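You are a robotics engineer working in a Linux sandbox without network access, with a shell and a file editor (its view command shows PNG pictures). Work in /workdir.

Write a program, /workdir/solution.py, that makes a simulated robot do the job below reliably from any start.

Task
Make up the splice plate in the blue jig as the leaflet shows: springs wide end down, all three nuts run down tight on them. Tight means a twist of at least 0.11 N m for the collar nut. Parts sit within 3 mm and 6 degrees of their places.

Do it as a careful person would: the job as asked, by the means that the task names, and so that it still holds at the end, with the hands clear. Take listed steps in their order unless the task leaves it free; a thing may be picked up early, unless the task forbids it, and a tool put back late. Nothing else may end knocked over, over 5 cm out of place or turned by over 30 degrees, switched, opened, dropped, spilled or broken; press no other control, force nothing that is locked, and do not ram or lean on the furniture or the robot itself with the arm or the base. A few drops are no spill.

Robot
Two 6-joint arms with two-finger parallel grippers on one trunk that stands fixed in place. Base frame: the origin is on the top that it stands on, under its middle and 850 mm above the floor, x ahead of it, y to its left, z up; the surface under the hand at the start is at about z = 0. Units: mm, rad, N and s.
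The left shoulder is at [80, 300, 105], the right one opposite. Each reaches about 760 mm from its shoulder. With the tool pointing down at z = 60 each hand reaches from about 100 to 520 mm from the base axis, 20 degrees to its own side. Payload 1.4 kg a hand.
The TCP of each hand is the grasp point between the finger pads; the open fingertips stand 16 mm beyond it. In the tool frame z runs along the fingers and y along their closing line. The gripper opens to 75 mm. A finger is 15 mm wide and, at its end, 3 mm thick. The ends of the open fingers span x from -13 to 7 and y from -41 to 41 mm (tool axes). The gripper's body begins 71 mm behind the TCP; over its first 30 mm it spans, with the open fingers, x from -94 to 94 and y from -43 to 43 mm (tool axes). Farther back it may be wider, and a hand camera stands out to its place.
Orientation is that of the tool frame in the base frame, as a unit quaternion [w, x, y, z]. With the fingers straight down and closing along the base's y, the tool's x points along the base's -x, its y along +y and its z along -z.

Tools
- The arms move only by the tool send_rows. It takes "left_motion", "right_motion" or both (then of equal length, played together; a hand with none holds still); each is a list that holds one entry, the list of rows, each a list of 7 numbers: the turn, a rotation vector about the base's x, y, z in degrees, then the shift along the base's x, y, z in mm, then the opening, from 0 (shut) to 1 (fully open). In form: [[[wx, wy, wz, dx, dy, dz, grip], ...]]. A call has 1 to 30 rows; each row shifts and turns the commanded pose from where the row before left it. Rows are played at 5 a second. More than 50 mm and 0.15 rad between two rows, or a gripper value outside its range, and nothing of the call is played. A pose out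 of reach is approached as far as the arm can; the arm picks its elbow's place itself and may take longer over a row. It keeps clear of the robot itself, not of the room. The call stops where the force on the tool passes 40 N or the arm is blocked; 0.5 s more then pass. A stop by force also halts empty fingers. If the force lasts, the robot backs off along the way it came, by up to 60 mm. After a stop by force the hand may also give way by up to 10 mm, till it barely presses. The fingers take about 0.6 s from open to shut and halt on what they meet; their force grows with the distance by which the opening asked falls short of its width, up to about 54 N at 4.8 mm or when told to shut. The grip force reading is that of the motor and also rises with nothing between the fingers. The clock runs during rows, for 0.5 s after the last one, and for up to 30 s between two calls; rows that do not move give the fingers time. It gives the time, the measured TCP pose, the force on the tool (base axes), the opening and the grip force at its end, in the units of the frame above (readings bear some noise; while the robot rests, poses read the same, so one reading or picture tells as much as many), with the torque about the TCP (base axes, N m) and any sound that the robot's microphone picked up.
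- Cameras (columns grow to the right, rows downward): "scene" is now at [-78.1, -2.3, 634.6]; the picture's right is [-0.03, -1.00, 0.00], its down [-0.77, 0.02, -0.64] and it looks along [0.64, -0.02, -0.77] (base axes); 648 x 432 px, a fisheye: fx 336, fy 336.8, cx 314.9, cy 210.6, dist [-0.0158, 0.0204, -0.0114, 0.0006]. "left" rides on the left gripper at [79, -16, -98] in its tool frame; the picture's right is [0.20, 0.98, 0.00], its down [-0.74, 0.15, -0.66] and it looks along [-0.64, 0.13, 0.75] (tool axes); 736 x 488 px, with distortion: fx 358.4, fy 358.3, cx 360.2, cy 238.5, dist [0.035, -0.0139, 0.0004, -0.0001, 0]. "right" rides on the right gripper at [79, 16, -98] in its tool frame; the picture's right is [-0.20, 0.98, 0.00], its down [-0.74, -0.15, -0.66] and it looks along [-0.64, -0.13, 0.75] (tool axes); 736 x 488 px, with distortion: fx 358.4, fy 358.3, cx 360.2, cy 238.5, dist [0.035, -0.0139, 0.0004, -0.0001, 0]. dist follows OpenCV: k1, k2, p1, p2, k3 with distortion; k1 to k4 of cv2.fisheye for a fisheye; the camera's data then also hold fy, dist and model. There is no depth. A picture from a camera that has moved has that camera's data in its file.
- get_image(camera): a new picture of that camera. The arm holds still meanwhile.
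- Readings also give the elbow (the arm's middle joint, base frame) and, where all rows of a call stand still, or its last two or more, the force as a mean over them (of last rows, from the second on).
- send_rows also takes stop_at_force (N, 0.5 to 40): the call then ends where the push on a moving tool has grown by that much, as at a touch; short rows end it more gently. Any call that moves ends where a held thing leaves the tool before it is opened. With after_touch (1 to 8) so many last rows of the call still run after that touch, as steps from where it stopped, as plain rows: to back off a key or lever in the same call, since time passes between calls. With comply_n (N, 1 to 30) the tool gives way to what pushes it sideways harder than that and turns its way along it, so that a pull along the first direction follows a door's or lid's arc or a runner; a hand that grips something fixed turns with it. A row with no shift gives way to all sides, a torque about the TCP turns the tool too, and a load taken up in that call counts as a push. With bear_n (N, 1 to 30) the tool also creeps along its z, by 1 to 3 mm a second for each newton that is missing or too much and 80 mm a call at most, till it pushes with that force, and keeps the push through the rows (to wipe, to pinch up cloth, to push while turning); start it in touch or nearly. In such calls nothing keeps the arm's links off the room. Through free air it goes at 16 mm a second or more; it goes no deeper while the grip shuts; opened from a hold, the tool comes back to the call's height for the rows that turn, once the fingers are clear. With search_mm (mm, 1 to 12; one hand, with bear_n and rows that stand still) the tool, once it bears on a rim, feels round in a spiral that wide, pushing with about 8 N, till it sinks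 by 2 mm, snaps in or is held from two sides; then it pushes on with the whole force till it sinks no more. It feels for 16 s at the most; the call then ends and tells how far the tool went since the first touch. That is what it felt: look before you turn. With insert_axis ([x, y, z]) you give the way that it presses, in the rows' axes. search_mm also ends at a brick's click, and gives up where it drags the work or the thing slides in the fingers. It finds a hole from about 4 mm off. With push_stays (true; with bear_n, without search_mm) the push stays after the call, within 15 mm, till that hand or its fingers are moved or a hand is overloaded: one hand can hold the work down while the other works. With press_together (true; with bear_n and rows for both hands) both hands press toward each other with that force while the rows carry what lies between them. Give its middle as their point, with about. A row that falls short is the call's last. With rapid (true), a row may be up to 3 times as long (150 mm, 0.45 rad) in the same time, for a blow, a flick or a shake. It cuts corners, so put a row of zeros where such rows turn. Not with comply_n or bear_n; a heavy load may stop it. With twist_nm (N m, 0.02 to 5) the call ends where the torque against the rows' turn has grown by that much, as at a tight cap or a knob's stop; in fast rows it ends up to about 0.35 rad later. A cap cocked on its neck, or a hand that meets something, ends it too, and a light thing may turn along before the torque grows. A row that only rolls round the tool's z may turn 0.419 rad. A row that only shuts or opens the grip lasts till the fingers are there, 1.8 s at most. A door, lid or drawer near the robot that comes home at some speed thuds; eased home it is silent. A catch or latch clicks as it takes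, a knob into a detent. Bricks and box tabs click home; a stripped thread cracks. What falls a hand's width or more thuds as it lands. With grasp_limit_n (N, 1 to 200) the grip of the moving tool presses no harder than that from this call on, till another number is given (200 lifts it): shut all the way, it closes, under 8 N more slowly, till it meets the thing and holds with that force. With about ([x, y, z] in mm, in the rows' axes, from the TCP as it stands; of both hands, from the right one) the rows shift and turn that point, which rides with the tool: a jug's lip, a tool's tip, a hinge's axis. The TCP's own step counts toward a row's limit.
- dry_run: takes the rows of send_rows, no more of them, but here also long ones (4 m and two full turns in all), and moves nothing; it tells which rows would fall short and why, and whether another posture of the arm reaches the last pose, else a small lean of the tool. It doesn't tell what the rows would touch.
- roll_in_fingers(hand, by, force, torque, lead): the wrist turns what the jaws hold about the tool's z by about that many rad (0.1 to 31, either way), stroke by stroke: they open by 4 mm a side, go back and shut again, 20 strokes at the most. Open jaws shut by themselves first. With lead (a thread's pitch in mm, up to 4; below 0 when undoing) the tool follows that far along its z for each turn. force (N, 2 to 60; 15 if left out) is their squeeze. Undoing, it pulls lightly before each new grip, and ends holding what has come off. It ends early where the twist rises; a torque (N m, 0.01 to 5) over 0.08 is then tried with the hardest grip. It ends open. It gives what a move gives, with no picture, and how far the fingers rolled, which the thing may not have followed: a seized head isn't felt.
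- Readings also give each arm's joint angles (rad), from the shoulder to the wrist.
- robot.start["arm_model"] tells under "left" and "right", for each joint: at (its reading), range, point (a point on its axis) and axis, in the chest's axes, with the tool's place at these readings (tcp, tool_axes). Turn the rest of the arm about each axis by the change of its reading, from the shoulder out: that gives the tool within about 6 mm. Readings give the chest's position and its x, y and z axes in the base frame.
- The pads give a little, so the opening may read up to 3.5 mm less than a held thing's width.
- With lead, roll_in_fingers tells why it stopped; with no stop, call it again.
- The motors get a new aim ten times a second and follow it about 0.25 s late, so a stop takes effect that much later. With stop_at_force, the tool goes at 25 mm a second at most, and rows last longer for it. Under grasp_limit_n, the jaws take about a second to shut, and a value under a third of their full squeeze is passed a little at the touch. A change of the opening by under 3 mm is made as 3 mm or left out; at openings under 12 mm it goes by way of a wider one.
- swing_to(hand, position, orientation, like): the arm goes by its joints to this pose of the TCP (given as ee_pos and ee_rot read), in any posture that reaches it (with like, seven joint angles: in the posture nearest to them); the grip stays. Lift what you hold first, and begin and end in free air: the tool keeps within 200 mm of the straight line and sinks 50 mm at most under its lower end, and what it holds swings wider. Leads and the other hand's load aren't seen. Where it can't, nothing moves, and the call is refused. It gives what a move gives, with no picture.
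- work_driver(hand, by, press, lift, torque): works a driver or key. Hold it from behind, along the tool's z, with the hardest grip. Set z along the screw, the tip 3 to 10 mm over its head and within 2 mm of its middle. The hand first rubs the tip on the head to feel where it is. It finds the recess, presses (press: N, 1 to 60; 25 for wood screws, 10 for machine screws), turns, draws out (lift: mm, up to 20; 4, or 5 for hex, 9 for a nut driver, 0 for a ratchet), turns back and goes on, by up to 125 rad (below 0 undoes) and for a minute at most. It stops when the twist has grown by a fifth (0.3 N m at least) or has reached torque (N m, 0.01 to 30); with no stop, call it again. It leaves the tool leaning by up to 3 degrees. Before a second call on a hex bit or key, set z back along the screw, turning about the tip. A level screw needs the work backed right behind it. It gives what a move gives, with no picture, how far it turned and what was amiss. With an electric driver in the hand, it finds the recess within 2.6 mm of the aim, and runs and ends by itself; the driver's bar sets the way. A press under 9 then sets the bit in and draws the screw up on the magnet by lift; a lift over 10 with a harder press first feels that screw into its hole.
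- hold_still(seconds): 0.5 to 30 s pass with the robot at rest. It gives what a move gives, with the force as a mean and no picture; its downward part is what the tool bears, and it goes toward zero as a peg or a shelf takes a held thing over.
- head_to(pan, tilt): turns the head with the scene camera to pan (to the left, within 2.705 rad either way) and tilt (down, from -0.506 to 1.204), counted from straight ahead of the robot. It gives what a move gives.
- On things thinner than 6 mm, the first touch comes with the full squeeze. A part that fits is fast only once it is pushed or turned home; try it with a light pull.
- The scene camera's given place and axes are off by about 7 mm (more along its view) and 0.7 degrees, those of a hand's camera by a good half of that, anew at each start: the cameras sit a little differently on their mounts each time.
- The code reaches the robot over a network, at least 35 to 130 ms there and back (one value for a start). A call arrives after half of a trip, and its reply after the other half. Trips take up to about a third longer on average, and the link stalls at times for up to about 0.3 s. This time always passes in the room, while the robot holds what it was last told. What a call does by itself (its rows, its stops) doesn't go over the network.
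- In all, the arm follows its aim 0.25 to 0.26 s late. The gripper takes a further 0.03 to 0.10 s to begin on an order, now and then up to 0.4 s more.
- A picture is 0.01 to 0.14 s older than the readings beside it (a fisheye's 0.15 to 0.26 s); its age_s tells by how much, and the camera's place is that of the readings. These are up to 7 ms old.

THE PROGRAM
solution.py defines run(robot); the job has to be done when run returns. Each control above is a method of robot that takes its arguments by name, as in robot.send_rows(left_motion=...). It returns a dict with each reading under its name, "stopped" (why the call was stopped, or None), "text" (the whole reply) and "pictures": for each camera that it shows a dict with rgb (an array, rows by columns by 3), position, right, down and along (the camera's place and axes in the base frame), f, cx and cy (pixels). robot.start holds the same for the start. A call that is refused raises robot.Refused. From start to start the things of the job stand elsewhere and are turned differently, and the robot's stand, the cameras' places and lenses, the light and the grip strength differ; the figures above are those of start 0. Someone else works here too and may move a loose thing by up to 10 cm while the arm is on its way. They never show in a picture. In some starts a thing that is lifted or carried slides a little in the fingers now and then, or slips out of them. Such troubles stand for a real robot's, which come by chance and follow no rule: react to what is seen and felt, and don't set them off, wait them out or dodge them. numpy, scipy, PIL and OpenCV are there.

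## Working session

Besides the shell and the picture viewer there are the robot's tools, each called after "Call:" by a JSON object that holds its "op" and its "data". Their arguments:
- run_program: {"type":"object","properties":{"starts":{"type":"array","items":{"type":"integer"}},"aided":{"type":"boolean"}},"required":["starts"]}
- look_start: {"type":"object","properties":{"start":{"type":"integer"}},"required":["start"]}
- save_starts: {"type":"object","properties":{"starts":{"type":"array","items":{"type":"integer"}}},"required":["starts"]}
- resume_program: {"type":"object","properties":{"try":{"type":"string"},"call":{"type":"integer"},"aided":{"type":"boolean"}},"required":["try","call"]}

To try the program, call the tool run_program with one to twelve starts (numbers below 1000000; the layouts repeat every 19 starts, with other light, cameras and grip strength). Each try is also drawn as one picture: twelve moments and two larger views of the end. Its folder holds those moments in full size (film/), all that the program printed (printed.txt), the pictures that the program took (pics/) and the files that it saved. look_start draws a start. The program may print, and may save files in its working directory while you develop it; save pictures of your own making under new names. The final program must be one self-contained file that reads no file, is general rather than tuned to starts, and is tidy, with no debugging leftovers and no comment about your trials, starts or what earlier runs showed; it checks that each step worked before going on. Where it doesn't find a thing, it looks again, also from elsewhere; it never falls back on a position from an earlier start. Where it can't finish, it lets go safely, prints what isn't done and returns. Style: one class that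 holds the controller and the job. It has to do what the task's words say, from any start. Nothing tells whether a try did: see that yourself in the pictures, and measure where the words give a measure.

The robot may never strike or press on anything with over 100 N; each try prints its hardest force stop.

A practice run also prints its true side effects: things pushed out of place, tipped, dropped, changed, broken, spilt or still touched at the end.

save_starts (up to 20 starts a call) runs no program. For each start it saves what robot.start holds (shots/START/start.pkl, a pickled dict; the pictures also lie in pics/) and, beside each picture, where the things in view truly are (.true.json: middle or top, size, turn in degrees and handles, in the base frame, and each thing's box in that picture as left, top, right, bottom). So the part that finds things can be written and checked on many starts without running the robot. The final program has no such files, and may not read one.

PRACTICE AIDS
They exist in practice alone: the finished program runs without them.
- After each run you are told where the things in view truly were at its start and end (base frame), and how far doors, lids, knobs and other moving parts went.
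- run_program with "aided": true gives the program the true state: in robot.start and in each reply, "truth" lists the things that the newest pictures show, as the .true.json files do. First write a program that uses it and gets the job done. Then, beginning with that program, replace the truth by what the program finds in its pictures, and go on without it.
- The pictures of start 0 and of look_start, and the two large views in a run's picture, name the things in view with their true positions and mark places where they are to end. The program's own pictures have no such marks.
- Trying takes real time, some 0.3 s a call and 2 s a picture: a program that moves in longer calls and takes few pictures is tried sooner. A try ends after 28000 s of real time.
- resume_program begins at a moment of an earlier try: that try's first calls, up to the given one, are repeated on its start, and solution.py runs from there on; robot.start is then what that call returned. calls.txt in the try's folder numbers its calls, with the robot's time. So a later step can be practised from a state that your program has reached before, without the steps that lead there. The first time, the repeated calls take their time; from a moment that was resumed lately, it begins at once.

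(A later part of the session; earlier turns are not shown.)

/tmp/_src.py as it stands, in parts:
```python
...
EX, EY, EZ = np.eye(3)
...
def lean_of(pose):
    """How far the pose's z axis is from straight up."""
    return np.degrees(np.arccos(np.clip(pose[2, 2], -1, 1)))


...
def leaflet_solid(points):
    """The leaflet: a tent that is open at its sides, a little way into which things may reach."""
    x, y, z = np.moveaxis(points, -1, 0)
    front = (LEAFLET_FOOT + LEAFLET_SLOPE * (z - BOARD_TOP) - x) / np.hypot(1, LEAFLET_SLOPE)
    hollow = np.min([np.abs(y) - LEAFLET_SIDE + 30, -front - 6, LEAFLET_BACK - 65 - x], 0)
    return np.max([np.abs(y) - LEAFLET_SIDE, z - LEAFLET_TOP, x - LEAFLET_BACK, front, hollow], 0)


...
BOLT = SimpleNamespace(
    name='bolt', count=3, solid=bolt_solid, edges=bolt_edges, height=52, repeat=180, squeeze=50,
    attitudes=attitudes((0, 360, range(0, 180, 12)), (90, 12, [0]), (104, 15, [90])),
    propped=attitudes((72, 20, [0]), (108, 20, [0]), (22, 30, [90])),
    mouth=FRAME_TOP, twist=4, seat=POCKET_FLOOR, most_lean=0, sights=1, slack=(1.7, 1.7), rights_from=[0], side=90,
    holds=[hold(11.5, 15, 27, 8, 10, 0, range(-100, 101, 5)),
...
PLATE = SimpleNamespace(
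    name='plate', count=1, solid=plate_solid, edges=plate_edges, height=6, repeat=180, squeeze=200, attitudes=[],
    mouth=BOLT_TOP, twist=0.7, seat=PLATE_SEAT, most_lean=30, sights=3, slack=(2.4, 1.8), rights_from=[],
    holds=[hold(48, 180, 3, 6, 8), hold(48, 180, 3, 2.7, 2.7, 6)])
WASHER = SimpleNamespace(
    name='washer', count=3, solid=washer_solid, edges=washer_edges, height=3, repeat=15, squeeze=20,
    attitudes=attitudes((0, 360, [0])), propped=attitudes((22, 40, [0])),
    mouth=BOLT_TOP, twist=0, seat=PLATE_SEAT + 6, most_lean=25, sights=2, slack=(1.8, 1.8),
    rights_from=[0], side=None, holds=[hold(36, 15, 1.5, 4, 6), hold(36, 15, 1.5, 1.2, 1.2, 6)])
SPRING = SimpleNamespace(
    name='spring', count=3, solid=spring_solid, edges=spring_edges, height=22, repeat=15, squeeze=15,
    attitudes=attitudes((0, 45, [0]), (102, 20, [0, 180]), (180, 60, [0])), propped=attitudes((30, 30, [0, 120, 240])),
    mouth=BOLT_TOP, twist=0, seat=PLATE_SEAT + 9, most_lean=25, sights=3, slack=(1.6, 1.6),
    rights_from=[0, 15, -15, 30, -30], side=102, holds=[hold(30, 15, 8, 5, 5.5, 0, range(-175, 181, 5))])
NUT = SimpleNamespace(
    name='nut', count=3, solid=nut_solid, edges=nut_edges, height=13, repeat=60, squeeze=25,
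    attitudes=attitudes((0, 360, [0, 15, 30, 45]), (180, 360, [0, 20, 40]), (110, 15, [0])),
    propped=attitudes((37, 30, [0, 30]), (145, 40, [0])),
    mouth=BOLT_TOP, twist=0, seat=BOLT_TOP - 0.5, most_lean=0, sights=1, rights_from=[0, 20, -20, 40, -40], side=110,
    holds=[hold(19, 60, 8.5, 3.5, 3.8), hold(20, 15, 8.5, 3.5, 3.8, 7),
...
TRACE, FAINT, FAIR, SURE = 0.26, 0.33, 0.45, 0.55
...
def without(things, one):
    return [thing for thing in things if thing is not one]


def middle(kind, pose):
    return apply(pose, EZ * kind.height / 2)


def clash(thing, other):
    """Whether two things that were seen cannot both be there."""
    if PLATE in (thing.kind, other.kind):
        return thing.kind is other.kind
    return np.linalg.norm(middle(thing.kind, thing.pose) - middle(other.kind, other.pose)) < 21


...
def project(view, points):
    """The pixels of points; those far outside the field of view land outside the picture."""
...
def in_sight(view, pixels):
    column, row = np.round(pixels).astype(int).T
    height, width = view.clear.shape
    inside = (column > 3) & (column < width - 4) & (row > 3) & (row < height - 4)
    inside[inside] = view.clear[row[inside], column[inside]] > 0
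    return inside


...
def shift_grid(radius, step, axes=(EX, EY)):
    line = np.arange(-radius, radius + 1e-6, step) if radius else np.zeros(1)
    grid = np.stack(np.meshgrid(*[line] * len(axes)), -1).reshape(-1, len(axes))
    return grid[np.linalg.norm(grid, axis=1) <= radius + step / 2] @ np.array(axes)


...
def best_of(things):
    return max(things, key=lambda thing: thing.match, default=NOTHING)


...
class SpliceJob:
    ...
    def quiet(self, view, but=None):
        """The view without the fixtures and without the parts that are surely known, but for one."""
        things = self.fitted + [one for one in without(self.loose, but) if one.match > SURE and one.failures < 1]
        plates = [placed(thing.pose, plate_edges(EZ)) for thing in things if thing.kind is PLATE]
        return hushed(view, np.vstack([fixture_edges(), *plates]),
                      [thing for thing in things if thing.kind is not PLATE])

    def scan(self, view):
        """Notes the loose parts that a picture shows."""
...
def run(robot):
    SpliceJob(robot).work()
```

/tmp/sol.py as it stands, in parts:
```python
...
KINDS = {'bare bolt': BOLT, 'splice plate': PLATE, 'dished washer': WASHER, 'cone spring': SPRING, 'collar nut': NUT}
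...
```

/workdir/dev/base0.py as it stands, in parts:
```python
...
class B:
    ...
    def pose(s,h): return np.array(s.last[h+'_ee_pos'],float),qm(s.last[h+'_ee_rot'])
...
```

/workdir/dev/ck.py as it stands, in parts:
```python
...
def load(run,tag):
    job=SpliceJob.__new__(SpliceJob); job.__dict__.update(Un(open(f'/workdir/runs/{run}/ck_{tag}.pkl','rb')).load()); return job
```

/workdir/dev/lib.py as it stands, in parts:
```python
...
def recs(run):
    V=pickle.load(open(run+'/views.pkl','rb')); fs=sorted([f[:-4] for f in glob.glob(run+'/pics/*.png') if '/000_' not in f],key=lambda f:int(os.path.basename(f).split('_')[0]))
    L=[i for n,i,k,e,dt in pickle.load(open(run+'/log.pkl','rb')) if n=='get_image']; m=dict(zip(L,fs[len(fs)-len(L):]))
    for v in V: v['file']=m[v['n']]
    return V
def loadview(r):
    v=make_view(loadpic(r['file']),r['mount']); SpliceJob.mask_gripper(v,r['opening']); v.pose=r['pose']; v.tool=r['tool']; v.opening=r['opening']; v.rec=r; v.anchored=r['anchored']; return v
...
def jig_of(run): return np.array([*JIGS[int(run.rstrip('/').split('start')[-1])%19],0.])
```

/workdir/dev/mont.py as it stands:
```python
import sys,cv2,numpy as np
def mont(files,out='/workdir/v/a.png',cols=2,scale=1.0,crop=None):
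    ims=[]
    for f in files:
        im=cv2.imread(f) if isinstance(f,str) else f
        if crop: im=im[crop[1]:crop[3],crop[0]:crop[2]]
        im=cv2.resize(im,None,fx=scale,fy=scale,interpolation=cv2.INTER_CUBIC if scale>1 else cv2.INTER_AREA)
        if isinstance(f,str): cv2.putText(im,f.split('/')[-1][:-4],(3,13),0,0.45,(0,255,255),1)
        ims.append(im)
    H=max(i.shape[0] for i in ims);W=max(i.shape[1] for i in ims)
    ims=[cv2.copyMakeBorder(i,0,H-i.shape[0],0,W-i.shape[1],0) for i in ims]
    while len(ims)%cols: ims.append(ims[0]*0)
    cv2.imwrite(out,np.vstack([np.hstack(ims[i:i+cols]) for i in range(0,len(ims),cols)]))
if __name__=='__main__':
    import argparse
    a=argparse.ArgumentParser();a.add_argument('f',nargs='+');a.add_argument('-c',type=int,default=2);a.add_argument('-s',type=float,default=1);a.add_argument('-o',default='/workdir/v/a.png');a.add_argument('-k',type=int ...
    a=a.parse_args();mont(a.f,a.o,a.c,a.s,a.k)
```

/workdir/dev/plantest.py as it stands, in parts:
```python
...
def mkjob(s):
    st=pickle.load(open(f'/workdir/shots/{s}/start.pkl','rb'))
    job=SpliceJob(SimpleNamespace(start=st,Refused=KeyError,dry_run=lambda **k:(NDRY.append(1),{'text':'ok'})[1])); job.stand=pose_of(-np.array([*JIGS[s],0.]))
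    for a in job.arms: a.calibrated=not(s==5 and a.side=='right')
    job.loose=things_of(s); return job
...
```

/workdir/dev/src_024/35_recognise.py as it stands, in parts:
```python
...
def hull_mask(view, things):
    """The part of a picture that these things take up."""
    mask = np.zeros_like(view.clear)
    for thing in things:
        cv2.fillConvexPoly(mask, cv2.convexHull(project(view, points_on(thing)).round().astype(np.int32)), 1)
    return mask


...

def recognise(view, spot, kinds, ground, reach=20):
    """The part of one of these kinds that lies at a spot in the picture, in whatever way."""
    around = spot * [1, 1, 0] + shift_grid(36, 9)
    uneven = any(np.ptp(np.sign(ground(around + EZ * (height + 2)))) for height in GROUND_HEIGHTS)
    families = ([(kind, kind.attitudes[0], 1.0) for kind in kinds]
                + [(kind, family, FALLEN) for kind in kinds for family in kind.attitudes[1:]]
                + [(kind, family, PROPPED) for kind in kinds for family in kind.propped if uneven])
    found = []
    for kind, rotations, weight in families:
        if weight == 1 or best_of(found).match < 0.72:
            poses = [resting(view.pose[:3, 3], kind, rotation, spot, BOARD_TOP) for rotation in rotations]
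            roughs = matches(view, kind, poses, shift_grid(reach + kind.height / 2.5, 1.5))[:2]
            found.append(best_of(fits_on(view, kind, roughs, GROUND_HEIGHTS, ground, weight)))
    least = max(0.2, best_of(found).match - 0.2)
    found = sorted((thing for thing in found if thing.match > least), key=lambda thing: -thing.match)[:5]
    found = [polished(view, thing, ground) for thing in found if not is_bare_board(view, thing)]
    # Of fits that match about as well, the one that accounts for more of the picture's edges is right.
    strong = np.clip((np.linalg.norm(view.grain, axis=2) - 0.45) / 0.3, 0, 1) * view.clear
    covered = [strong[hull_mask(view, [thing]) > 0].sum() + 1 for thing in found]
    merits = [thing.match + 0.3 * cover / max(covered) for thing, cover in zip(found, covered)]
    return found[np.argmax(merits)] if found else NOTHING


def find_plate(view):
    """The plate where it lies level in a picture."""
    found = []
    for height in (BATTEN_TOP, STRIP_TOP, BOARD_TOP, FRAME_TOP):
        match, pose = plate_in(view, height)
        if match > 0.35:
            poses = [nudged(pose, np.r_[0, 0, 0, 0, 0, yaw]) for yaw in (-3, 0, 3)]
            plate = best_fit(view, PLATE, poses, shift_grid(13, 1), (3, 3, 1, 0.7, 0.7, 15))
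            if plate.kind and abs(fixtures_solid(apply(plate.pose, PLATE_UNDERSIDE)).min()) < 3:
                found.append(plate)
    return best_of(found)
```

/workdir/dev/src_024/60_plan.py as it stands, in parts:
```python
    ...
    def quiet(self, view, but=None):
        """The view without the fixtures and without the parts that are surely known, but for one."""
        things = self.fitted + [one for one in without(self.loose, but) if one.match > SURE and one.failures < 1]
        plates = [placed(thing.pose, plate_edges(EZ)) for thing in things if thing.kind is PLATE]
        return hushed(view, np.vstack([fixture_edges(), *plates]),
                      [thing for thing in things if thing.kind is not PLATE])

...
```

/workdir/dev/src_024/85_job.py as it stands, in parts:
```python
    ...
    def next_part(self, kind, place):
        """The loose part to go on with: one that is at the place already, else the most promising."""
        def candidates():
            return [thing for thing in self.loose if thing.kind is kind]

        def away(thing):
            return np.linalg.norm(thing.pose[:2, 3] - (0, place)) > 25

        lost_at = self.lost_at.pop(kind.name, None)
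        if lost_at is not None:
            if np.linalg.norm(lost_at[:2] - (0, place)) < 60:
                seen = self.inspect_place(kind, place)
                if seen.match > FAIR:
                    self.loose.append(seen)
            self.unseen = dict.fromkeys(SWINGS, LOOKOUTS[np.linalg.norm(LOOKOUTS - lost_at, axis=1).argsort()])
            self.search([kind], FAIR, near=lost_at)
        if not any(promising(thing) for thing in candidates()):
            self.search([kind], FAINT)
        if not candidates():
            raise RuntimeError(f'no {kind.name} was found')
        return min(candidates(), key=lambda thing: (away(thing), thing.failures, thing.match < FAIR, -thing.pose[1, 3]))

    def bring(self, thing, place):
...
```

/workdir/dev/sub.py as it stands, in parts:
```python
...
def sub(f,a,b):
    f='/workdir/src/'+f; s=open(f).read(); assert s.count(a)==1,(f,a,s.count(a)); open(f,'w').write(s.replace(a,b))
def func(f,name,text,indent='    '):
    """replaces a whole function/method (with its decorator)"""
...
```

```bash
cd /workdir/dev; ls -t *.py | head -60; grep -l "recognise(" *.py; cat lib.py | head -70
```

```text
e12.py
plantest.py
fake.py
regchk.py
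edgechk.py
e11.py
devjob.py
dry4.py
dry3.py
dry2.py
dry.py
e10.py
t148.py
t138d.py
pres4.py
pres3.py
pres2.py
pres.py
t138c.py
t138b.py
t138.py
t143.py
t133b.py
seq.py
t133.py
replay.py
solution_019.py
ringf.py
jump.py
t125.py
locstat.py
e9.py
hist.py
t111.py
ed.py
t109b.py
t109.py
wrig.py
nearleaf.py
t94.py
nutstat.py
show.py
e8.py
names.py
reg2.py
regview.py
ba.py
rel2.py
rel5.py
rel4.py
rel3.py
seatview.py
mounts2.py
t.py
mounts.py
relstat.py
cmd.py
closing.py
wdepth.py
loadstat.py
dbg.py
det.py
rec.py
solution_019.py
t138b.py
t138c.py
import glob,pickle,json,sys,os
sys.path.insert(0,'/workdir/dev')
from mont import mont
_src=''.join(open(_f).read() for _f in sorted(glob.glob('/workdir/src/*.py'))); open('/tmp/_src.py','w').write(_src); exec(compile(_src,'/tmp/_src.py','exec'))
def qm(q): return Rotation.from_quat([q[1],q[2],q[3],q[0]]).as_matrix()
def loadpic(f):
    d=json.load(open(f+'.json')); d['rgb']=cv2.imread(f+'.png')[...,::-1]; return d
def frames(run):
    L=pickle.load(open(run+'/log.pkl','rb')); fs=sorted(glob.glob(run+'/pics/*.png'),key=lambda f:int(os.path.basename(f).split('_')[0])); fs=[f[:-4] for f in fs if '/000_' not in f]
    j=0;out=[];last=None
    for n,t,k,e,dt in L:
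        if n=='get_image': out.append((fs[j],k['camera'],last,t)); j+=1
        elif 'left_ee_pos' in e: last=e
    return out
def overlay(view,edges,k=3,box=None,color=(0,0,255),pad=15,size=None):
    im=np.clip(np.exp(view.log)-25,0,255); im=(255*(im/255)**.75).astype(np.uint8)[...,::-1]
    uv=project(view,edges[:,:3]) if len(edges) else np.zeros((0,2))
    if box is None:
        c=(uv.min(0)+uv.max(0))/2; r=(uv.max(0)-uv.min(0)).max()/2+pad; box=[*(c-r),*(c+r)]
    if size: k=size/(box[2]-box[0])
    M=np.array([[k,0,-box[0]*k],[0,k,-box[1]*k]],float)
    o=cv2.warpAffine(np.ascontiguousarray(im),M,(int(round((box[2]-box[0])*k)),int(round((box[3]-box[1])*k))),flags=cv2.INTER_CUBIC)
    for p in uv:
        if abs(p).max()<2000: cv2.circle(o,tuple(((p-box[:2])*k*16).astype(int)),14,color,-1,cv2.LINE_AA,4)
    return o
np.set_printoptions(linewidth=200,suppress=True,precision=2)
KINDS={'bare bolt':BOLT,'splice plate':PLATE,'dished washer':WASHER,'cone spring':SPRING,'collar nut':NUT}
BYNAME={k.name:k for k in KINDS.values()}
def recs(run):
    V=pickle.load(open(run+'/views.pkl','rb')); fs=sorted([f[:-4] for f in glob.glob(run+'/pics/*.png') if '/000_' not in f],key=lambda f:int(os.path.basename(f).split('_')[0]))
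    L=[i for n,i,k,e,dt in pickle.load(open(run+'/log.pkl','rb')) if n=='get_image']; m=dict(zip(L,fs[len(fs)-len(L):]))
    for v in V: v['file']=m[v['n']]
    return V
def loadview(r):
    v=make_view(loadpic(r['file']),r['mount']); SpliceJob.mask_gripper(v,r['opening']); v.pose=r['pose']; v.tool=r['tool']; v.opening=r['opening']; v.rec=r; v.anchored=r['anchored']; return v
JIGS={0:(280,100),1:(280,100),2:(280,0),3:(280,100),4:(230,50),5:(280,500),6:(230,150),7:(280,50),8:(230,100),9:(280,150),10:(280,100),11:(280,150),12:(230,100),13:(230,0),14:(230,200),15:(230,50),16:(280,150),17:(280,100),18:(280,200)}
def jig_of(run): return np.array([*JIGS[int(run.rstrip('/').split('start')[-1])%19],0.])
```

```bash
cd /workdir/dev; cat rec.py; cat det.py | head -60; python - <<'E'
from lib import *
r=recs('/workdir/runs/024_start170')[12]
print(r.keys()); print(r['truth'][:3] if 'truth' in r else None)
E
```

```text
# rec.py [variant] : recognise at every true part in the recorded views; counts the wrong answers
import plantest,lib
from plantest import *
from multiprocessing import Pool
if len(sys.argv)>1: exec(sys.argv[1],vars(lib))
def work(run):
    s=int(run.split('start')[-1])%19; job=mkjob(s); J=jig_of(run); out=[]; rng=np.random.default_rng(1)
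    job.loose=[t for t in job.loose if t.kind is PLATE]
    for r in recs(run):
        if r['held'] or r['fitted']: break
        if r['tag'] in('cal','calibrate'): continue
        v=loadview(r); q=job.quiet(v); eye=v.pose[:3,3]
        for t in r['truth']:
            if t['name'] not in KINDS or t['name']=='splice plate': continue
            c=t['centre']-J; k=KINDS[t['name']]; d=np.linalg.norm(c-eye)
            if d>310 or not in_sight(v,project(v,c+shift_grid(14,14,(EX,EY,EZ)))).all() or leaflet_solid(np.linspace(c,eye,30)).min()<15: continue
            if t['tilt']<3 and k is not BOLT and rng.random()<.6: continue
            spot=eye+(c-eye)*(20-eye[2])/(c[2]-eye[2])+np.r_[rng.normal(0,5,2),0]
            th=recognise(q,spot,[BOLT,WASHER,SPRING,NUT],job.ground)
            ok=th.kind is k and np.linalg.norm(middle(k,th.pose)-c)<8 and abs(lean_of(th.pose)-t['tilt'])<12
            out.append((k.name+('' if t['tilt']<3 else '*'),ok,th.match,f"{run[-11:]} {r['n']} d{d:.0f} {k.name} {c} t{t['tilt']} -> "+(f"{th.kind.name} {th.match:.2f} {middle(th.kind,th.pose).round()} t{lean_of(th.pose):.0f}" if th.kind else '-')))
    return out
cv2.setNumThreads(1)
O=sum(Pool(2).map(work,[r for a in ('009','013') for r in sorted(glob.glob(f'/workdir/runs/{a}*')) if os.path.exists(r+'/views.pkl')],1),[])
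for k in sorted({o[0] for o in O}):
    A=[o for o in O if o[0]==k]; m=[o[2] for o in A if o[1]]; print(k,len(m),'/',len(A),'match 10/50%',np.percentile(m,[10,50]).round(2) if m else '')
for o in O:
    if not o[1]: print('  ',o[3])
from lib import *
import time
def grounds(spot):
    pts=spot*[1,1,0]+shift_grid(24,12)+[0,0,6]; on=board_solid(pts)<0
    g=[12.]*int(on.any())+[0.]*int((~on).any())
    if (rests_solid(spot*[1,1,0]+shift_grid(12,6)+[0,0,16])<0).any(): g.append(21.)
    return g
for run in sys.argv[1:]:
    run='/workdir/runs/'+run; J=jig_of(run); out=[]; t0=time.time(); n=0
    for r in recs(run):
        if r['tag']=='cal': continue
        v=loadview(r); T=[t for t in r['truth'] if t['name'] in KINDS and t['name']!='splice plate']; hit=set()
        for sp in busy_spots(v):
            if jig_solid(sp*[1,1,0]+[0,0,5])<8: continue
            th=recognise(v,sp,[BOLT,NUT,SPRING,WASHER],grounds(sp)); n+=1
            if th.kind is None: continue
            c=middle(th.kind,th.pose); i=min(range(len(T)),key=lambda i:np.linalg.norm(T[i]['centre']-J-c)) if T else None
            e=np.linalg.norm(T[i]['centre']-J-c) if T else 99
            if e<30:
                t=T[i]; ok=KINDS[t['name']] is th.kind and abs(lean_of(th.pose)-t['tilt'])<12 and e<9
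                out.append(('ok' if ok else 'BAD',th.kind.name,th.match,r['n'],t['name'],t['tilt'],round(lean_of(th.pose)),c-(T[i]['centre']-J),th.share,np.linalg.norm(c-v.pose[:3,3])))
                if ok: hit.add(i)
            else: out.append(('none',th.kind.name,th.match,r['n'],c.round()))
        for i,t in enumerate(T):
            c=t['centre']-J
            if i not in hit and np.linalg.norm(c-v.pose[:3,3])<330 and in_sight(v,project(v,c+np.array([[0,0,0],[18,0,0],[-18,0,0],[0,18,0],[0,-18,0],[0,0,t['size'][2]/2]]))).all(): print('  MISS',r['n'],t['name'],c,t['tilt'])
    print(run,n,round(time.time()-t0),'s')
    for k in ('bolt','nut','spring','washer'): print(' ok',k,np.sort([o[2] for o in out if o[0]=='ok' and o[1]==k]).round(2))
    print(' none',[(o[1],round(float(o[2]),2),o[3],o[4][:2].tolist()) for o in sorted(out,key=lambda o:-o[2]) if o[0]=='none'][:5])
    for o in out:
        if o[0]=='BAD' and o[2]>.45: print('  ',o[1],'%.2f'%o[2],*o[3:8],'%.2f %.0f'%o[8:])
dict_keys(['n', 'side', 'pose', 'tool', 'opening', 'anchored', 'truth', 'mount', 'held', 'fitted', 'loose', 'tag', 'jump', 'file'])
[{'name': 'splice plate', 'centre': [280.0, 493.0, 27.0], 'size': [250.0, 48.0, 6.0], 'yaw': -90.0, 'tilt': 0, 'foot_top_z': [24.0, 30.0]}, {'name': 'bare bolt', 'centre': [424.0, 435.0, 38.0], 'size': [34.0, 12.0, 52.0], 'yaw': 177.0, 'tilt': 0, 'foot_top_z': [12.0, 64.0]}, {'name': 'dished washer', 'centre': [280.0, -55.0, 23.0], 'size': [36.0, 36.0, 3.0], 'yaw': -90.0, 'tilt': 0, 'foot_top_z': [21.0, 24.0]}]
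```

```bash
cd /workdir/dev; export OMP_NUM_THREADS=1 OPENBLAS_NUM_THREADS=1; cat > rec2.py <<'E'
# rec2.py : all candidates of recognise at true parts, with covers at several dilations
import plantest,lib
from plantest import *
from multiprocessing import Pool
src=open('/workdir/src/35_recognise.py').read()
a=src.index('def recognise('); b=src.index('def find_plate')
body=src[a:b]; body=body[:body.index('    covered = ')]+'''    return [(thing, [strong[cv2.dilate(hull_mask(view, [thing]), cv2.getStructuringElement(cv2.MORPH_ELLIPSE,(k,k))) > 0].sum() + 1 for k in (1,5,9)], hull_mask(view,[thing]).sum()) for thing in found]\n'''
exec(body.replace('def recognise','def cands'),vars(lib))
def work(run):
    s=int(run.split('start')[-1])%19; job=mkjob(s); J=jig_of(run); out=[]; rng=np.random.default_rng(1)
    job.loose=[t for t in job.loose if t.kind is PLATE]; cnt={}
    for r in recs(run):
        if r['held'] or r['fitted']: break
        if r['tag'] in('cal','calibrate'): continue
        v=loadview(r); q=job.quiet(v); eye=v.pose[:3,3]
        for t in r['truth']:
            if t['name'] not in KINDS or t['name']=='splice plate': continue
            c=t['centre']-J; k=KINDS[t['name']]; d=np.linalg.norm(c-eye)
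            if d>345 or not in_sight(v,project(v,c+shift_grid(14,14,(EX,EY,EZ)))).all() or leaflet_solid(np.linspace(c,eye,30)).min()<15: continue
            if t['tilt']<3 and c[2]>(16 if k is NUT else 20) and rng.random()<(.9 if k in(WASHER,BOLT) else .75): continue
            key=tuple(c.round()); cnt[key]=cnt.get(key,0)+1
            if cnt[key]>4: continue
            spot=eye+(c-eye)*(20-eye[2])/(c[2]-eye[2])+np.r_[rng.normal(0,5,2),0]
            C=lib.cands(q,spot,[BOLT,WASHER,SPRING,NUT],job.ground)
            out.append(dict(run=run[-12:],n=r['n'],d=d,k=k.name,c=c,tilt=t['tilt'],C=[dict(k=th.kind.name,m=th.match,ok=th.kind is k and np.linalg.norm(middle(k,th.pose)-c)<8 and abs(lean_of(th.pose)-t['tilt'])<12,cov=cov,area=ar,lean=lean_of(th.pose),c=middle(th.kind,th.pose)) for th,cov,ar in C]))
    pickle.dump(out,open('/tmp/rec2_'+run.split('/')[-1]+'.pkl','wb'))
cv2.setNumThreads(1)
Pool(2).map(work,[r for a in ('024','023','020','018','017','013','009') for r in sorted(glob.glob(f'/workdir/runs/{a}*')) if os.path.exists(r+'/views.pkl')],1)
E
nohup nice python rec2.py > /tmp/rec2.log 2>&1 &
cd /workdir; for r in 163 195 179; do echo == $r; grep -E "washer" runs/024_start$r/dev.txt | grep -E "PINCH|merged|FITTED|TROUBLE|review|END" | cut -c1-150; done
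```

```text
== 163
 423 t620  merged 0.70 washer [  1.9 100.   44.5] lean 0.1 yaw 90 | true [  1. 100.  45.] tilt 0 yaw 60.0
 423 t620  PINCH washer [  1.9 100.   44.5] lean 0.1 yaw 90 | true [  1. 100.  45.] tilt 0 yaw 60.0
 449 t649  merged 0.75 washer [ 2.  99.8 44.5] lean 0.1 yaw 90 | true [  1. 100.  45.] tilt 0 yaw 60.0
 449 t649  PINCH washer [ 2.  99.8 44.5] lean 0.1 yaw 90 | true [  1. 100.  45.] tilt 0 yaw 60.0
 473 t676  merged 0.74 washer [  0.5 100.9  44.5] lean 0.1 yaw 90 | true [  0. 101.  44.] tilt 0 yaw 60.0
 473 t676 FITTED washer 100.0 [('washer', [0, 101, 44], 0, 60), ('bolt', [0, 100, 52], 0, 90)]
 519 t734  merged 0.69 washer [-0.9 -0.8 44.5] lean 0.3 yaw 90 | true [-1. -2. 44.] tilt 0 yaw -46.0
 519 t734 FITTED washer 0.0 [('plate', [-1, 1, 40], 0, 90), ('bolt', [0, -1, 52], 0, -90), ('washer', [-1, -2, 44], 0, -46)]
 563 t784  merged 0.68 washer [  0.8 -99.7  44.5] lean 0.2 yaw 90 | true [   1. -100.   44.] tilt 0 yaw -75.0
 563 t784 FITTED washer -100.0 [('bolt', [0, -100, 52], 0, -90), ('washer', [1, -100, 44], 0, -75)]
 575 t809  merged 0.64 washer [  0.3 101.3  44.5] lean 0.1 yaw 90 | true [  0. 101.  44.] tilt 0 yaw 60.0
 623 t869 FITTED spring 100.0 [('washer', [0, 101, 44], 0, 60), ('spring', [0, 100, 57], 0, 88), ('bolt', [0, 100, 52], 0, 90)]
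 631 t886  merged 0.66 washer [-0.5 -2.1 44.5] lean 0.1 yaw 90 | true [-1. -2. 44.] tilt 0 yaw -46.0
 702 t982 FITTED spring 0.0 [('plate', [-1, 1, 40], 0, 90), ('bolt', [0, -1, 52], 0, -90), ('washer', [-1, -2, 44], 0, -46), ('spring', [0, 0, 57], 0,
 707 t993  merged 0.66 washer [  1.6 -99.6  44.5] lean 0.1 yaw 90 | true [   1. -100.   44.] tilt 0 yaw -75.0
 707 t993 FITTED spring -100.0 [('bolt', [0, -100, 52], 0, -90), ('washer', [1, -100, 44], 0, -75)]
 708 t994  PINCH washer [  1.6 -99.6  44.5] lean 0.1 yaw 90 | true [   1. -100.   44.] tilt 0 yaw -75.0
 732 t1021  merged 0.65 washer [   0.6 -100.6   44.5] lean 0.1 yaw 90 | true [   0. -101.   44.] tilt 0 yaw -75.0
 732 t1021 FITTED washer -100.0 [('bolt', [0, -100, 52], 0, -90), ('washer', [0, -101, 44], 0, -75)]
 805 t1122 FITTED spring -100.0 [('bolt', [0, -100, 52], 0, -90), ('washer', [0, -101, 44], 0, -75), ('spring', [0, -100, 57], 0, 77)]
 954 t1348 FITTED nut 100.0 [('washer', [0, 101, 44], 0, 60), ('spring', [0, 100, 57], 0, 88), ('bolt', [0, 100, 52], 0, 88), ('nut', [0, 100, 74], 0,
1099 t1572 FITTED nut 0.0 [('plate', [0, 0, 40], 0, 90), ('bolt', [0, 0, 52], 0, -92), ('washer', [-1, -3, 44], 0, -46), ('spring', [-1, -1, 57], 0, -
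1279 t1846 FITTED nut -100.0 [('bolt', [0, -101, 52], 0, -92), ('washer', [0, -101, 44], 0, -75), ('spring', [0, -100, 57], 0, 77), ('nut', [0, -101, 
END 1281 t1850 cpu 169 [('plate', [0, 0, 40], 0, 90), ('bolt', [0, -101, 52], 0, -92), ('washer', [0, 100, 44], 0, 60), ('spring', [0, 99, 57], 0, 88)
== 195
 597 t773  merged 0.53 washer [ 1.4 99.6 44.5] lean 0.1 yaw 90 | true [ 1. 99. 44.] tilt 0 yaw -15.0
 597 t773  PINCH washer [ 1.4 99.6 44.5] lean 0.1 yaw 90 | true [ 1. 99. 44.] tilt 0 yaw -15.0
 623 t803  merged 0.69 washer [  0.7 101.4  44.5] lean 0.1 yaw 90 | true [  0. 102.  44.] tilt 0 yaw -15.0
 623 t803 FITTED washer 100.0 [('washer', [0, 102, 44], 0, -15), ('bolt', [0, 100, 52], 0, 90)]
 666 t857  merged 0.76 washer [-0.4 -2.2 44.5] lean 0.2 yaw 90 | true [-1. -3. 44.] tilt 0 yaw -70.0
 666 t857  PINCH washer [-0.4 -2.2 44.5] lean 0.2 yaw 90 | true [-1. -3. 44.] tilt 0 yaw -70.0
 690 t890  merged 0.75 washer [ 0.1 -1.  44.5] lean 0.2 yaw 90 | true [ 0. -1. 44.] tilt 0 yaw -72.0
 690 t890 FITTED washer 0.0 [('plate', [0, 1, 40], 0, -90), ('bolt', [0, 0, 52], 0, 90), ('washer', [0, -1, 44], 0, -72)]
 701 t910 TROUBLE RuntimeError('the washer slipped out of the fingers') ['attempt', 'bring', 'enter', 'travel', 'route', 'sweep', 'play']
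 745 t960  merged 0.52 washer [   0.4 -100.5   44.5] lean 0.0 yaw 90 | true [   0. -100.   44.] tilt 0 yaw 30.0
 745 t960 FITTED washer -100.0 [('bolt', [0, -100, 52], 0, -90), ('washer', [0, -100, 44], 0, 30)]
 758 t983  merged 0.71 washer [  0.4 101.3  44.5] lean 0.2 yaw 90 | true [  0. 101.  44.] tilt 0 yaw -15.0
 804 t1041 FITTED spring 100.0 [('washer', [0, 101, 44], 0, -15), ('spring', [1, 101, 57], 0, -72), ('bolt', [0, 100, 52], 0, 90)]
 811 t1056  merged 0.74 washer [ 0.2 -1.  44.5] lean 0.1 yaw 90 | true [ 0. -1. 44.] tilt 0 yaw -72.0
 855 t1110 FITTED spring 0.0 [('plate', [0, 1, 40], 0, -90), ('bolt', [0, 0, 52], 0, 90), ('washer', [0, -1, 44], 0, -72), ('spring', [0, -1, 57], 0, 
 861 t1124  merged 0.71 washer [   0.8 -100.4   44.5] lean 0.1 yaw 90 | true [   0. -100.   44.] tilt 0 yaw 30.0
 905 t1182 FITTED spring -100.0 [('bolt', [0, -100, 52], 0, -90), ('washer', [0, -100, 44], 0, 30), ('spring', [0, -101, 57], 0, 89)]
1013 t1373 FITTED nut 100.0 [('washer', [2, 102, 44], 0, -16), ('spring', [2, 101, 57], 0, -72), ('bolt', [0, 100, 52], 0, 88), ('nut', [0, 100, 74], 
1116 t1556 FITTED nut 0.0 [('plate', [0, 2, 40], 0, -91), ('bolt', [0, 0, 52], 0, 88), ('washer', [0, 0, 44], 0, -73), ('spring', [0, 0, 57], 0, 40), 
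1265 t1774 FITTED nut -100.0 [('bolt', [0, -100, 52], 0, -92), ('washer', [-1, -100, 44], 0, 30), ('spring', [-1, -101, 57], 0, 88), ('nut', [0, -100,
END 1267 t1778 cpu 231 [('plate', [0, 1, 40], 0, -90), ('bolt', [0, -100, 52], 0, -92), ('washer', [2, 102, 44], 0, -15), ('spring', [2, 101, 57], 0, 
== 179
 287 t560  merged 0.73 washer [ -0.  101.   44.5] lean 0.1 yaw 90 | true [ -1. 101.  44.] tilt 0 yaw 61.0
 287 t560 FITTED washer 100.0 [('bolt', [0, 100, 52], 0, -90), ('washer', [-1, 101, 44], 0, 61)]
 335 t620  merged 0.83 washer [ 1.2 -0.2 44.5] lean 0.1 yaw 90 | true [ 1.  0. 44.] tilt 0 yaw -105.0
 335 t620  PINCH washer [ 1.2 -0.2 44.5] lean 0.1 yaw 90 | true [ 1.  0. 44.] tilt 0 yaw -105.0
 362 t667  merged 0.80 washer [ 0.9 -0.2 44.5] lean 0.0 yaw 90 | true [ 1.  0. 44.] tilt 0 yaw -106.0
 362 t667 FITTED washer 0.0 [('plate', [0, -1, 40], 0, 90), ('washer', [1, 0, 44], 0, -106), ('bolt', [0, 0, 52], 0, -90)]
 409 t720  merged 0.56 washer [   1.2 -100.3   44.5] lean 0.1 yaw 90 | true [   1. -100.   44.] tilt 0 yaw -60.0
 409 t720 FITTED washer -100.0 [('bolt', [0, -100, 52], 0, 90), ('washer', [1, -100, 44], 0, -60)]
 417 t738 FITTED spring 100.0 [('bolt', [0, 100, 52], 0, -90), ('washer', [-1, 98, 44], 0, 60)]
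 471 t797 FITTED plate 0.0 [('plate', [-1, 0, 40], 0, 90), ('washer', [-1, 2, 44], 0, -106), ('bolt', [0, 0, 52], 0, -90)]
 476 t807  merged 0.83 washer [ -1.2 101.2  44.5] lean 0.1 yaw 90 | true [ -2. 101.  44.] tilt 0 yaw 60.0
 518 t862 FITTED spring 100.0 [('bolt', [-1, 100, 52], 0, -90), ('washer', [-2, 101, 44], 0, 60), ('spring', [-1, 99, 57], 0, 56)]
 524 t876  merged 0.83 washer [-0.2  1.9 44.5] lean 0.1 yaw 90 | true [-1.  2. 44.] tilt 0 yaw -106.0
 612 t998 FITTED spring 0.0 [('plate', [-1, 0, 40], 0, 90), ('washer', [-1, 2, 44], 0, -106), ('spring', [0, 0, 57], 0, 3), ('bolt', [0, 0, 52], 0, -9
 618 t1012  merged 0.76 washer [  0.4 -98.6  44.5] lean 0.1 yaw 90 | true [  0. -98.  44.] tilt 0 yaw -60.0
 683 t1095 FITTED spring -100.0 [('bolt', [-1, -100, 52], 0, 90), ('washer', [0, -98, 44], 0, -60), ('spring', [-1, -99, 57], 0, 167)]
 829 t1329 FITTED nut 100.0 [('bolt', [0, 100, 52], 0, -92), ('washer', [-2, 101, 44], 0, 60), ('spring', [-1, 99, 57], 0, 56), ('nut', [0, 100, 74], 
 972 t1546 FITTED nut 0.0 [('plate', [-1, 0, 40], 0, 90), ('washer', [-1, 2, 44], 0, -106), ('spring', [-1, 0, 57], 0, 3), ('bolt', [0, 0, 52], 0, -92
1116 t1775 FITTED nut -100.0 [('bolt', [0, -100, 52], 0, 88), ('washer', [0, -98, 44], 0, -60), ('spring', [-1, -99, 57], 0, 167), ('nut', [0, -100, 7
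END 1119 t1782 cpu 220 [('plate', [-1, 0, 40], 0, 90), ('bolt', [0, 100, 52], 0, -92), ('washer', [-2, 101, 44], 0, 61), ('spring', [-1, 99, 57], 0, 5
```

```bash
cd /workdir/dev; export OMP_NUM_THREADS=1 OPENBLAS_NUM_THREADS=1; python - <<'E'
from sub import *
func('60_plan.py','note','''
    def is_surplus(self, thing):
        """Whether all the parts of a thing's kind are known better than it, so that it is likely something else."""
        better = self.fitted + [other for other in self.loose if other.match > thing.match]
        return sum(other.kind is thing.kind for other in better) >= thing.kind.count

    def note(self, thing):
        """Keeps a thing that was seen, unless something that is better known has its place."""
        if thing.match > FAINT and not any(clash(thing, other) for other in self.fitted):
            rivals = [other for other in self.loose if clash(thing, other)
                      and (other.kind is thing.kind or not self.is_surplus(other))]
            if thing.match > best_of(rivals).match:
                denials = sum(np.linalg.norm(middle(thing.kind, thing.pose) - point) < 21 for point in self.vacated)
                thing.failures = max([denials] + [other.failures for other in rivals])
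                self.loose = [other for other in self.loose if not clash(thing, other)] + [thing]
''')
sub('60_plan.py','''        things = self.fitted + [one for one in without(self.loose, but) if one.match > SURE and one.failures < 1]
''','''        things = self.fitted + [one for one in without(self.loose, but)
                                if one.match > SURE and one.failures < 1 and not self.is_surplus(one)]
''')
E
sed -n 60,148p ../src/50_job.py; cat ../src/55_motion.py; ls /tmp/rec2_* | wc -l; cat /tmp/rec2.log
```

```text
        arm.trim = np.eye(4)
        view = make_view(picture, arm.mount)
        self.mask_gripper(view, self.opening(arm))
        view.arm = arm
        self.register(view)
        arm.last_view = view.tool
        return view

    @staticmethod
    def mask_gripper(view, opening):
        """Marks what the gripper hides in a view whose pose is still that in the tool frame."""
        rail = [(x, y, z) for x in (10, -95) for y in (-opening / 2 - 26, opening / 2 + 26) for z in (-57, -68)]
        solids = [finger_corners(opening, side)[:, i:i + 2].reshape(-1, 3)
                  for side in (-1, 1) for i in range(len(FINGER_Z) - 1)]
        for corners in solids + [rail]:
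            cv2.fillConvexPoly(view.clear, cv2.convexHull(project(view, corners).round().astype(np.int32)), 0)
        view.clear = cv2.erode(view.clear, np.ones((9, 9), np.uint8))

    def calibrate_mount(self, arm, pictures):
        """Finds how the camera sits on the hand from pictures of the open fingers; tells whether it did."""
        edges = finger_edges(self.opening(arm))
        views = [make_view(picture, arm.mount) for picture in pictures]
        grain = cv2.GaussianBlur(np.mean([view.grain for view in views], 0), (0, 0), 1.2)
        right, down, along = arm.mount[:3, :3].T
        found = [(match, shift + depth * along) for depth in np.arange(-32, 32.1, 2) for match, shift in best_shifts(
            views[0], placed(pose_of(depth * along), edges), shift_grid(15, 0.5, (right, down)), grain)]
        fingers = pose_of(max(found, key=lambda best: best[0])[1])
        fingers = fit_pose(views, lambda view, pose: placed(pose, edges), fingers, fingers,
                           spread(5, 5, 5, 0.3, 0.3, 0.3), (4, 3, 2, 2, 2))
        if min(max(support(view, half)[0] for view in views) for half in np.split(placed(fingers, edges), 2)) < 0.55:
            return False
        arm.mount = inverse(fingers) @ arm.mount
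        return True

    def register(self, view):
        """Sets the view's pose by the jig and the board in it: one Kalman update of the arm's model."""
        arm = view.arm
        joints = joints_for(arm.base, self.read_pose(arm))
        expected = self.modelled(arm, joints, self.state)
        slopes = np.zeros((6, len(self.state)))
        for index in [0, 1, 2, *range(arm.errors.start, arm.errors.stop)]:
            changed = self.modelled(arm, joints, self.state + 0.01 * np.eye(len(self.state))[index])
            slopes[:, index] = step_between(expected, changed) / 0.01
        doubt = slopes @ self.covariance @ slopes.T + np.diag(np.square([1.0, 1.0, 1.0, 0.3, 0.3, 0.3]))
        stiffness = np.linalg.inv(doubt)
        view.pose = expected @ arm.mount
        eye, solid = view.pose[:3, 3], self.screen(arm, expected)
        board = unhidden(board_edges(), eye, solid, 300)
        border, fine = unhidden(blue_edges(eye), eye, solid, 60), unhidden(jig_edges(eye), eye, solid, 60)
        marks = np.vstack([fine, board, *self.bolt_marks(view, expected)])
        blue, green = blueness(view), greenness(view)
        widest = np.clip(4 * np.sqrt(np.trace(doubt[:3, :3])), 20, 60)
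        tool = expected
        for reach in [*np.geomspace(widest, 5, 2 + int(widest / 10)), 4, 4, 3, 2, 2]:
            sets = [(border, blue), (board, green)] if reach > 4 else [(marks, None)]
            found = [find_edges(view, edges, reach, shade) for edges, shade in sets]
            found = [(points, distance, -gradient) for points, distance, gradient in found]
            step, information = solve_step(found, tool[:3, 3], stiffness, step_between(expected, tool), reach / 2.5)
            tool = nudged(tool, step)
            view.pose = tool @ arm.mount
        view.anchored = support(view, fine)[0] > 0.4
        if arm.calibrated or view.anchored:
            gain = self.covariance @ slopes.T
            self.state = self.state + gain @ stiffness @ step_between(expected, tool)
            self.covariance -= gain @ information @ np.linalg.inv(np.eye(6) + doubt @ information) @ gain.T
            arm.trim = tool @ inverse(self.modelled(arm, joints, self.state))
        view.tool = self.tool(arm)
        view.pose = view.tool @ arm.mount
        view.opening = self.opening(arm)

    def bolt_marks(self, view, tool):
        """The edges of the fitted bolts above the washers: marks near the work when the plate hides the jig."""
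        for bolt in self.fitted:
            if bolt.kind is BOLT and bolt.place != self.turning:
                pose = pose_of((0, bolt.place, BOLT.seat), turn(EZ, 90))
                edges = part_edges(view, BOLT, pose, self.screen(view.arm, tool, bolt))
                yield edges[edges[:, 2] > SPRING.seat + 4]

    def screen(self, arm, tool, but=None):
        """The solid of all that is known to hide things from a hand's camera."""
        things = [(thing.kind, thing.pose) for thing in self.fitted if thing is not but]
        if arm.held and arm.held is not but:
            things.append((arm.held.kind, tool @ arm.held.pose))

        def solid(points):
            return np.min([jig_solid(points), leaflet_solid(points) - 4]
                          + [kind.solid(apply(inverse(pose), points)) - 1 for kind, pose in things], 0)
        return solid

    # ------------------------------------------------------------------------------------ motion

    @staticmethod
    def rows_for(arm, steps):
        return [[*map(float, step[3:]), *map(float, step[:3]), float(arm.grip)] for step in steps]

    def play(self, arm, steps, most_turn=8.5, **options):
        """Plays steps of the tool in the base frame; tells whether they all ran before a twist ended them."""
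        counts = [1 + int(max(np.linalg.norm(step[:3]) / 48, np.linalg.norm(step[3:]) / most_turn)) for step in steps]
        rows = self.rows_for(arm, [step / count for step, count in zip(steps, counts) for _ in range(count)])
        for first in range(0, len(rows), 30):
            self.reading = self.robot.send_rows(**{f'{arm.side}_motion': [rows[first:first + 30]]}, **options)
            stopped = self.reading['stopped']
            if arm.held and (self.opening(arm) < arm.held.width - 6 or 'left the tool' in (stopped or '')):
                name, arm.held = arm.held.kind.name, None
                self.lost_at[name] = self.tool(arm)[:3, 3]
                raise RuntimeError(f'the {name} slipped out of the fingers')
            if stopped and 'twist_nm' in options and ('twist' in stopped or 'torque' in stopped):
                return False
            if stopped:
                raise RuntimeError(f'the {arm.side} arm was stopped: {stopped}')
        return True

    def step_to(self, arm, pose):
        return step_between(self.read_pose(arm), tool_pose(arm.base, self.joints_at(arm, pose)))

    def glide(self, arm, pose, pace=20.0, rest=0):
        """Moves the tool straight to a pose, by pace mm a row."""
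        step = self.step_to(arm, pose)
        count = int(max(np.linalg.norm(step[:3]) / pace, np.linalg.norm(step[3:]) / min(pace / 2, 8))) + 1
        self.play(arm, [step / count] * count + [STILL] * rest)

    def settle(self, arm, pose, within=0.7, tries=5):
        """Works off what friction and sag leave between the tool and a pose."""
        for _ in range(tries):
            step = self.step_to(arm, pose)
            miss = max(np.linalg.norm(step[:3] * [1, 1, 0.6]), 1.5 * np.linalg.norm(step[3:]))
            if miss < within:
                break
            if miss > 8:
                self.glide(arm, pose, 8, rest=1)
            else:
                self.play(arm, [step * max(0.55, 1 - 1 / miss), STILL])

    def sweep(self, arm, *poses):
        """Moves through poses with all joints turning evenly."""
        joints, path = joints_for(arm.base, self.read_pose(arm)), []
        for pose in poses:
            goal = self.joints_at(arm, pose)
            path += [tool_pose(arm.base, joints + share * (goal - joints)) for share in np.linspace(0, 1, 61)]
            joints = goal
        steps, last = [], path[0]
        for pose in path:
            step = step_between(last, pose)
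            if np.linalg.norm(step[:3]) > 25 or np.linalg.norm(step[3:]) > 4.5 or pose is path[-1]:
                steps.append(step)
                last = pose
        self.play(arm, steps + [STILL])

    def set_opening(self, arm, width, **options):
        arm.grip = np.clip(width / FULL_OPENING, 0, 1)
        self.play(arm, [STILL] * 3, **options)

    def push(self, arm, way):
        """The force with which the tool presses along a way."""
        return -way @ self.footing(self.state)[:3, :3] @ self.reading[f'{arm.side}_wrist_force']

    def advance(self, arm, goal, way=-EZ, gate=None, free=0.0, press=False, least=np.inf):
        """Feels the tool along a way to a pose, and tells how many mm short of it it was stopped.

        The line is held until the gate, that many mm before the goal; from there the parts guide it.
        The strides are longer while more than free mm are left. A touch shows as a rise of the push over
        the least that was read; the push is then let off, unless it is to press.
        """
        lag, waits, heading = 0.0, 0, np.r_[way @ self.footing(self.state)[:3, :3], 0, 0, 0]
        left = (goal[:3, 3] - self.tool(arm)[:3, 3]) @ way
        while left > 0.6:
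            aside = 0.55 * self.step_to(arm, shifted(goal, -left * way))
            ahead = max(min(STRIDE, 0.85 * left), min(8.0, 0.7 * (left - free)) if free else 0)
            if gate is not None and left - ahead < gate:
                if left > gate - 0.7 and np.linalg.norm(aside[:3]) > 0.35 and waits < 4:
                    ahead, waits = max(0.0, left - gate - 0.5), waits + 1
                elif left < gate - 3:
                    aside *= 0.3
            self.play(arm, [aside + ahead * heading])
            now = (goal[:3, 3] - self.tool(arm)[:3, 3]) @ way
            lag, left, least = max(0.0, lag + ahead - (left - now)), now, min(least + 0.5, self.push(arm, way))
            if lag > MOST_LAG or (self.push(arm, way) > least + TOUCH and lag > 1):
                if not press:
                    self.play(arm, [-0.8 * lag * heading])
                break
        return left

    def roll(self, arm, start, degrees, pace, sink=0.0, **options):
        """Turns the tool from a pose about the upright through its TCP; tells whether it got all the way."""
        path = [tool_pose(arm.base, self.joints_at(arm, nudged(start, share * np.r_[0, 0, -sink, 0, 0, degrees])))
                for share in np.linspace(0, 1, 2 + int(abs(degrees) / pace))]
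        return self.play(arm, [step_between(*pair) for pair in zip(path, path[1:])] + [STILL], 20, **options)
1
```

```bash
cd /workdir/dev; export OMP_NUM_THREADS=1 OPENBLAS_NUM_THREADS=1; python - <<'E'
from sub import *
sub('85_job.py','''        def away(thing):
            return np.linalg.norm(thing.pose[:2, 3] - (0, place)) > 25
''','''        def rank(thing):
            away = np.linalg.norm(thing.pose[:2, 3] - (0, place)) > 25
            return away, thing.failures, thing.match < FAIR, self.is_surplus(thing), -thing.pose[1, 3]
''')
sub('85_job.py','''        return min(candidates(), key=lambda thing: (away(thing), thing.failures, thing.match < FAIR, -thing.pose[1, 3]))
''','''        return min(candidates(), key=rank)
''')
E
python names.py; python - <<'E'
from ck import *
j=load('024_start170','nut-100')
R={r['n']:r for r in recs('/workdir/runs/024_start170')}
for n in (971,973):
    j.scan(loadview(R[n]))
    print(n,[(t.kind.name,np.round(t.pose[:3,3]).tolist(),round(t.match,2),t.failures,round(lean_of(t.pose))) for t in j.loose])
E
timeout 300 python fake.py 2>&1 | tail -5; cat build.sh; ls /tmp/rec2_* | wc -l
```

```text
undefined set()
unused {'_view', '__init__', '_eye', '_'}
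self.? set()
attrs never read {None}
long []
971 [('nut', [219.0, -460.0, 13.0], np.float64(0.67), 0, 179)]
973 [('nut', [219.0, -460.0, 13.0], np.float64(0.67), 0, 179)]
washer 100.0 (-2, 2) left lean 0 line [0.26 0.97] [ -2.  100.   60.8] 55 -> the washer has not stayed at its place 18
washer 0.0 (3, 0) left lean 0 line [0. 1.] [ 3.   0.  60.8] 55 -> the washer has not stayed at its place 18
washer 0.0 (-2, 2) left lean 0 line [0. 1.] [-2.   0.  60.8] 55 -> the washer has not stayed at its place 18
washer -100.0 (3, 0) left lean 0 line [-0.26  0.97] [   3.  -100.    60.8] 55 -> the washer has not stayed at its place 18
washer -100.0 (-2, 2) left lean 0 line [-0.26  0.97] [  -2.  -100.    60.8] 55 -> the washer has not stayed at its place 18
#!/bin/bash
# build.sh [experiment file]: concatenates src (+ experiment) into solution.py
cd /workdir
cat src/*.py > /tmp/sol.py
if [ -n "$1" ]; then cat dev/devjob.py "$1" >> /tmp/sol.py; fi
python -c "import ast;ast.parse(open('/tmp/sol.py').read())" && cp /tmp/sol.py solution.py && wc -l solution.py
4
```

```bash
cd /workdir; dev/build.sh; cp solution.py dev/solution_025.py; cp -r src dev/src_025; tail -5 solution.py; grep -c . solution.py
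```

```text
2210 solution.py
            print('The splice plate is made up and its three nuts are tight.')


def run(robot):
    SpliceJob(robot).work()
1826
```

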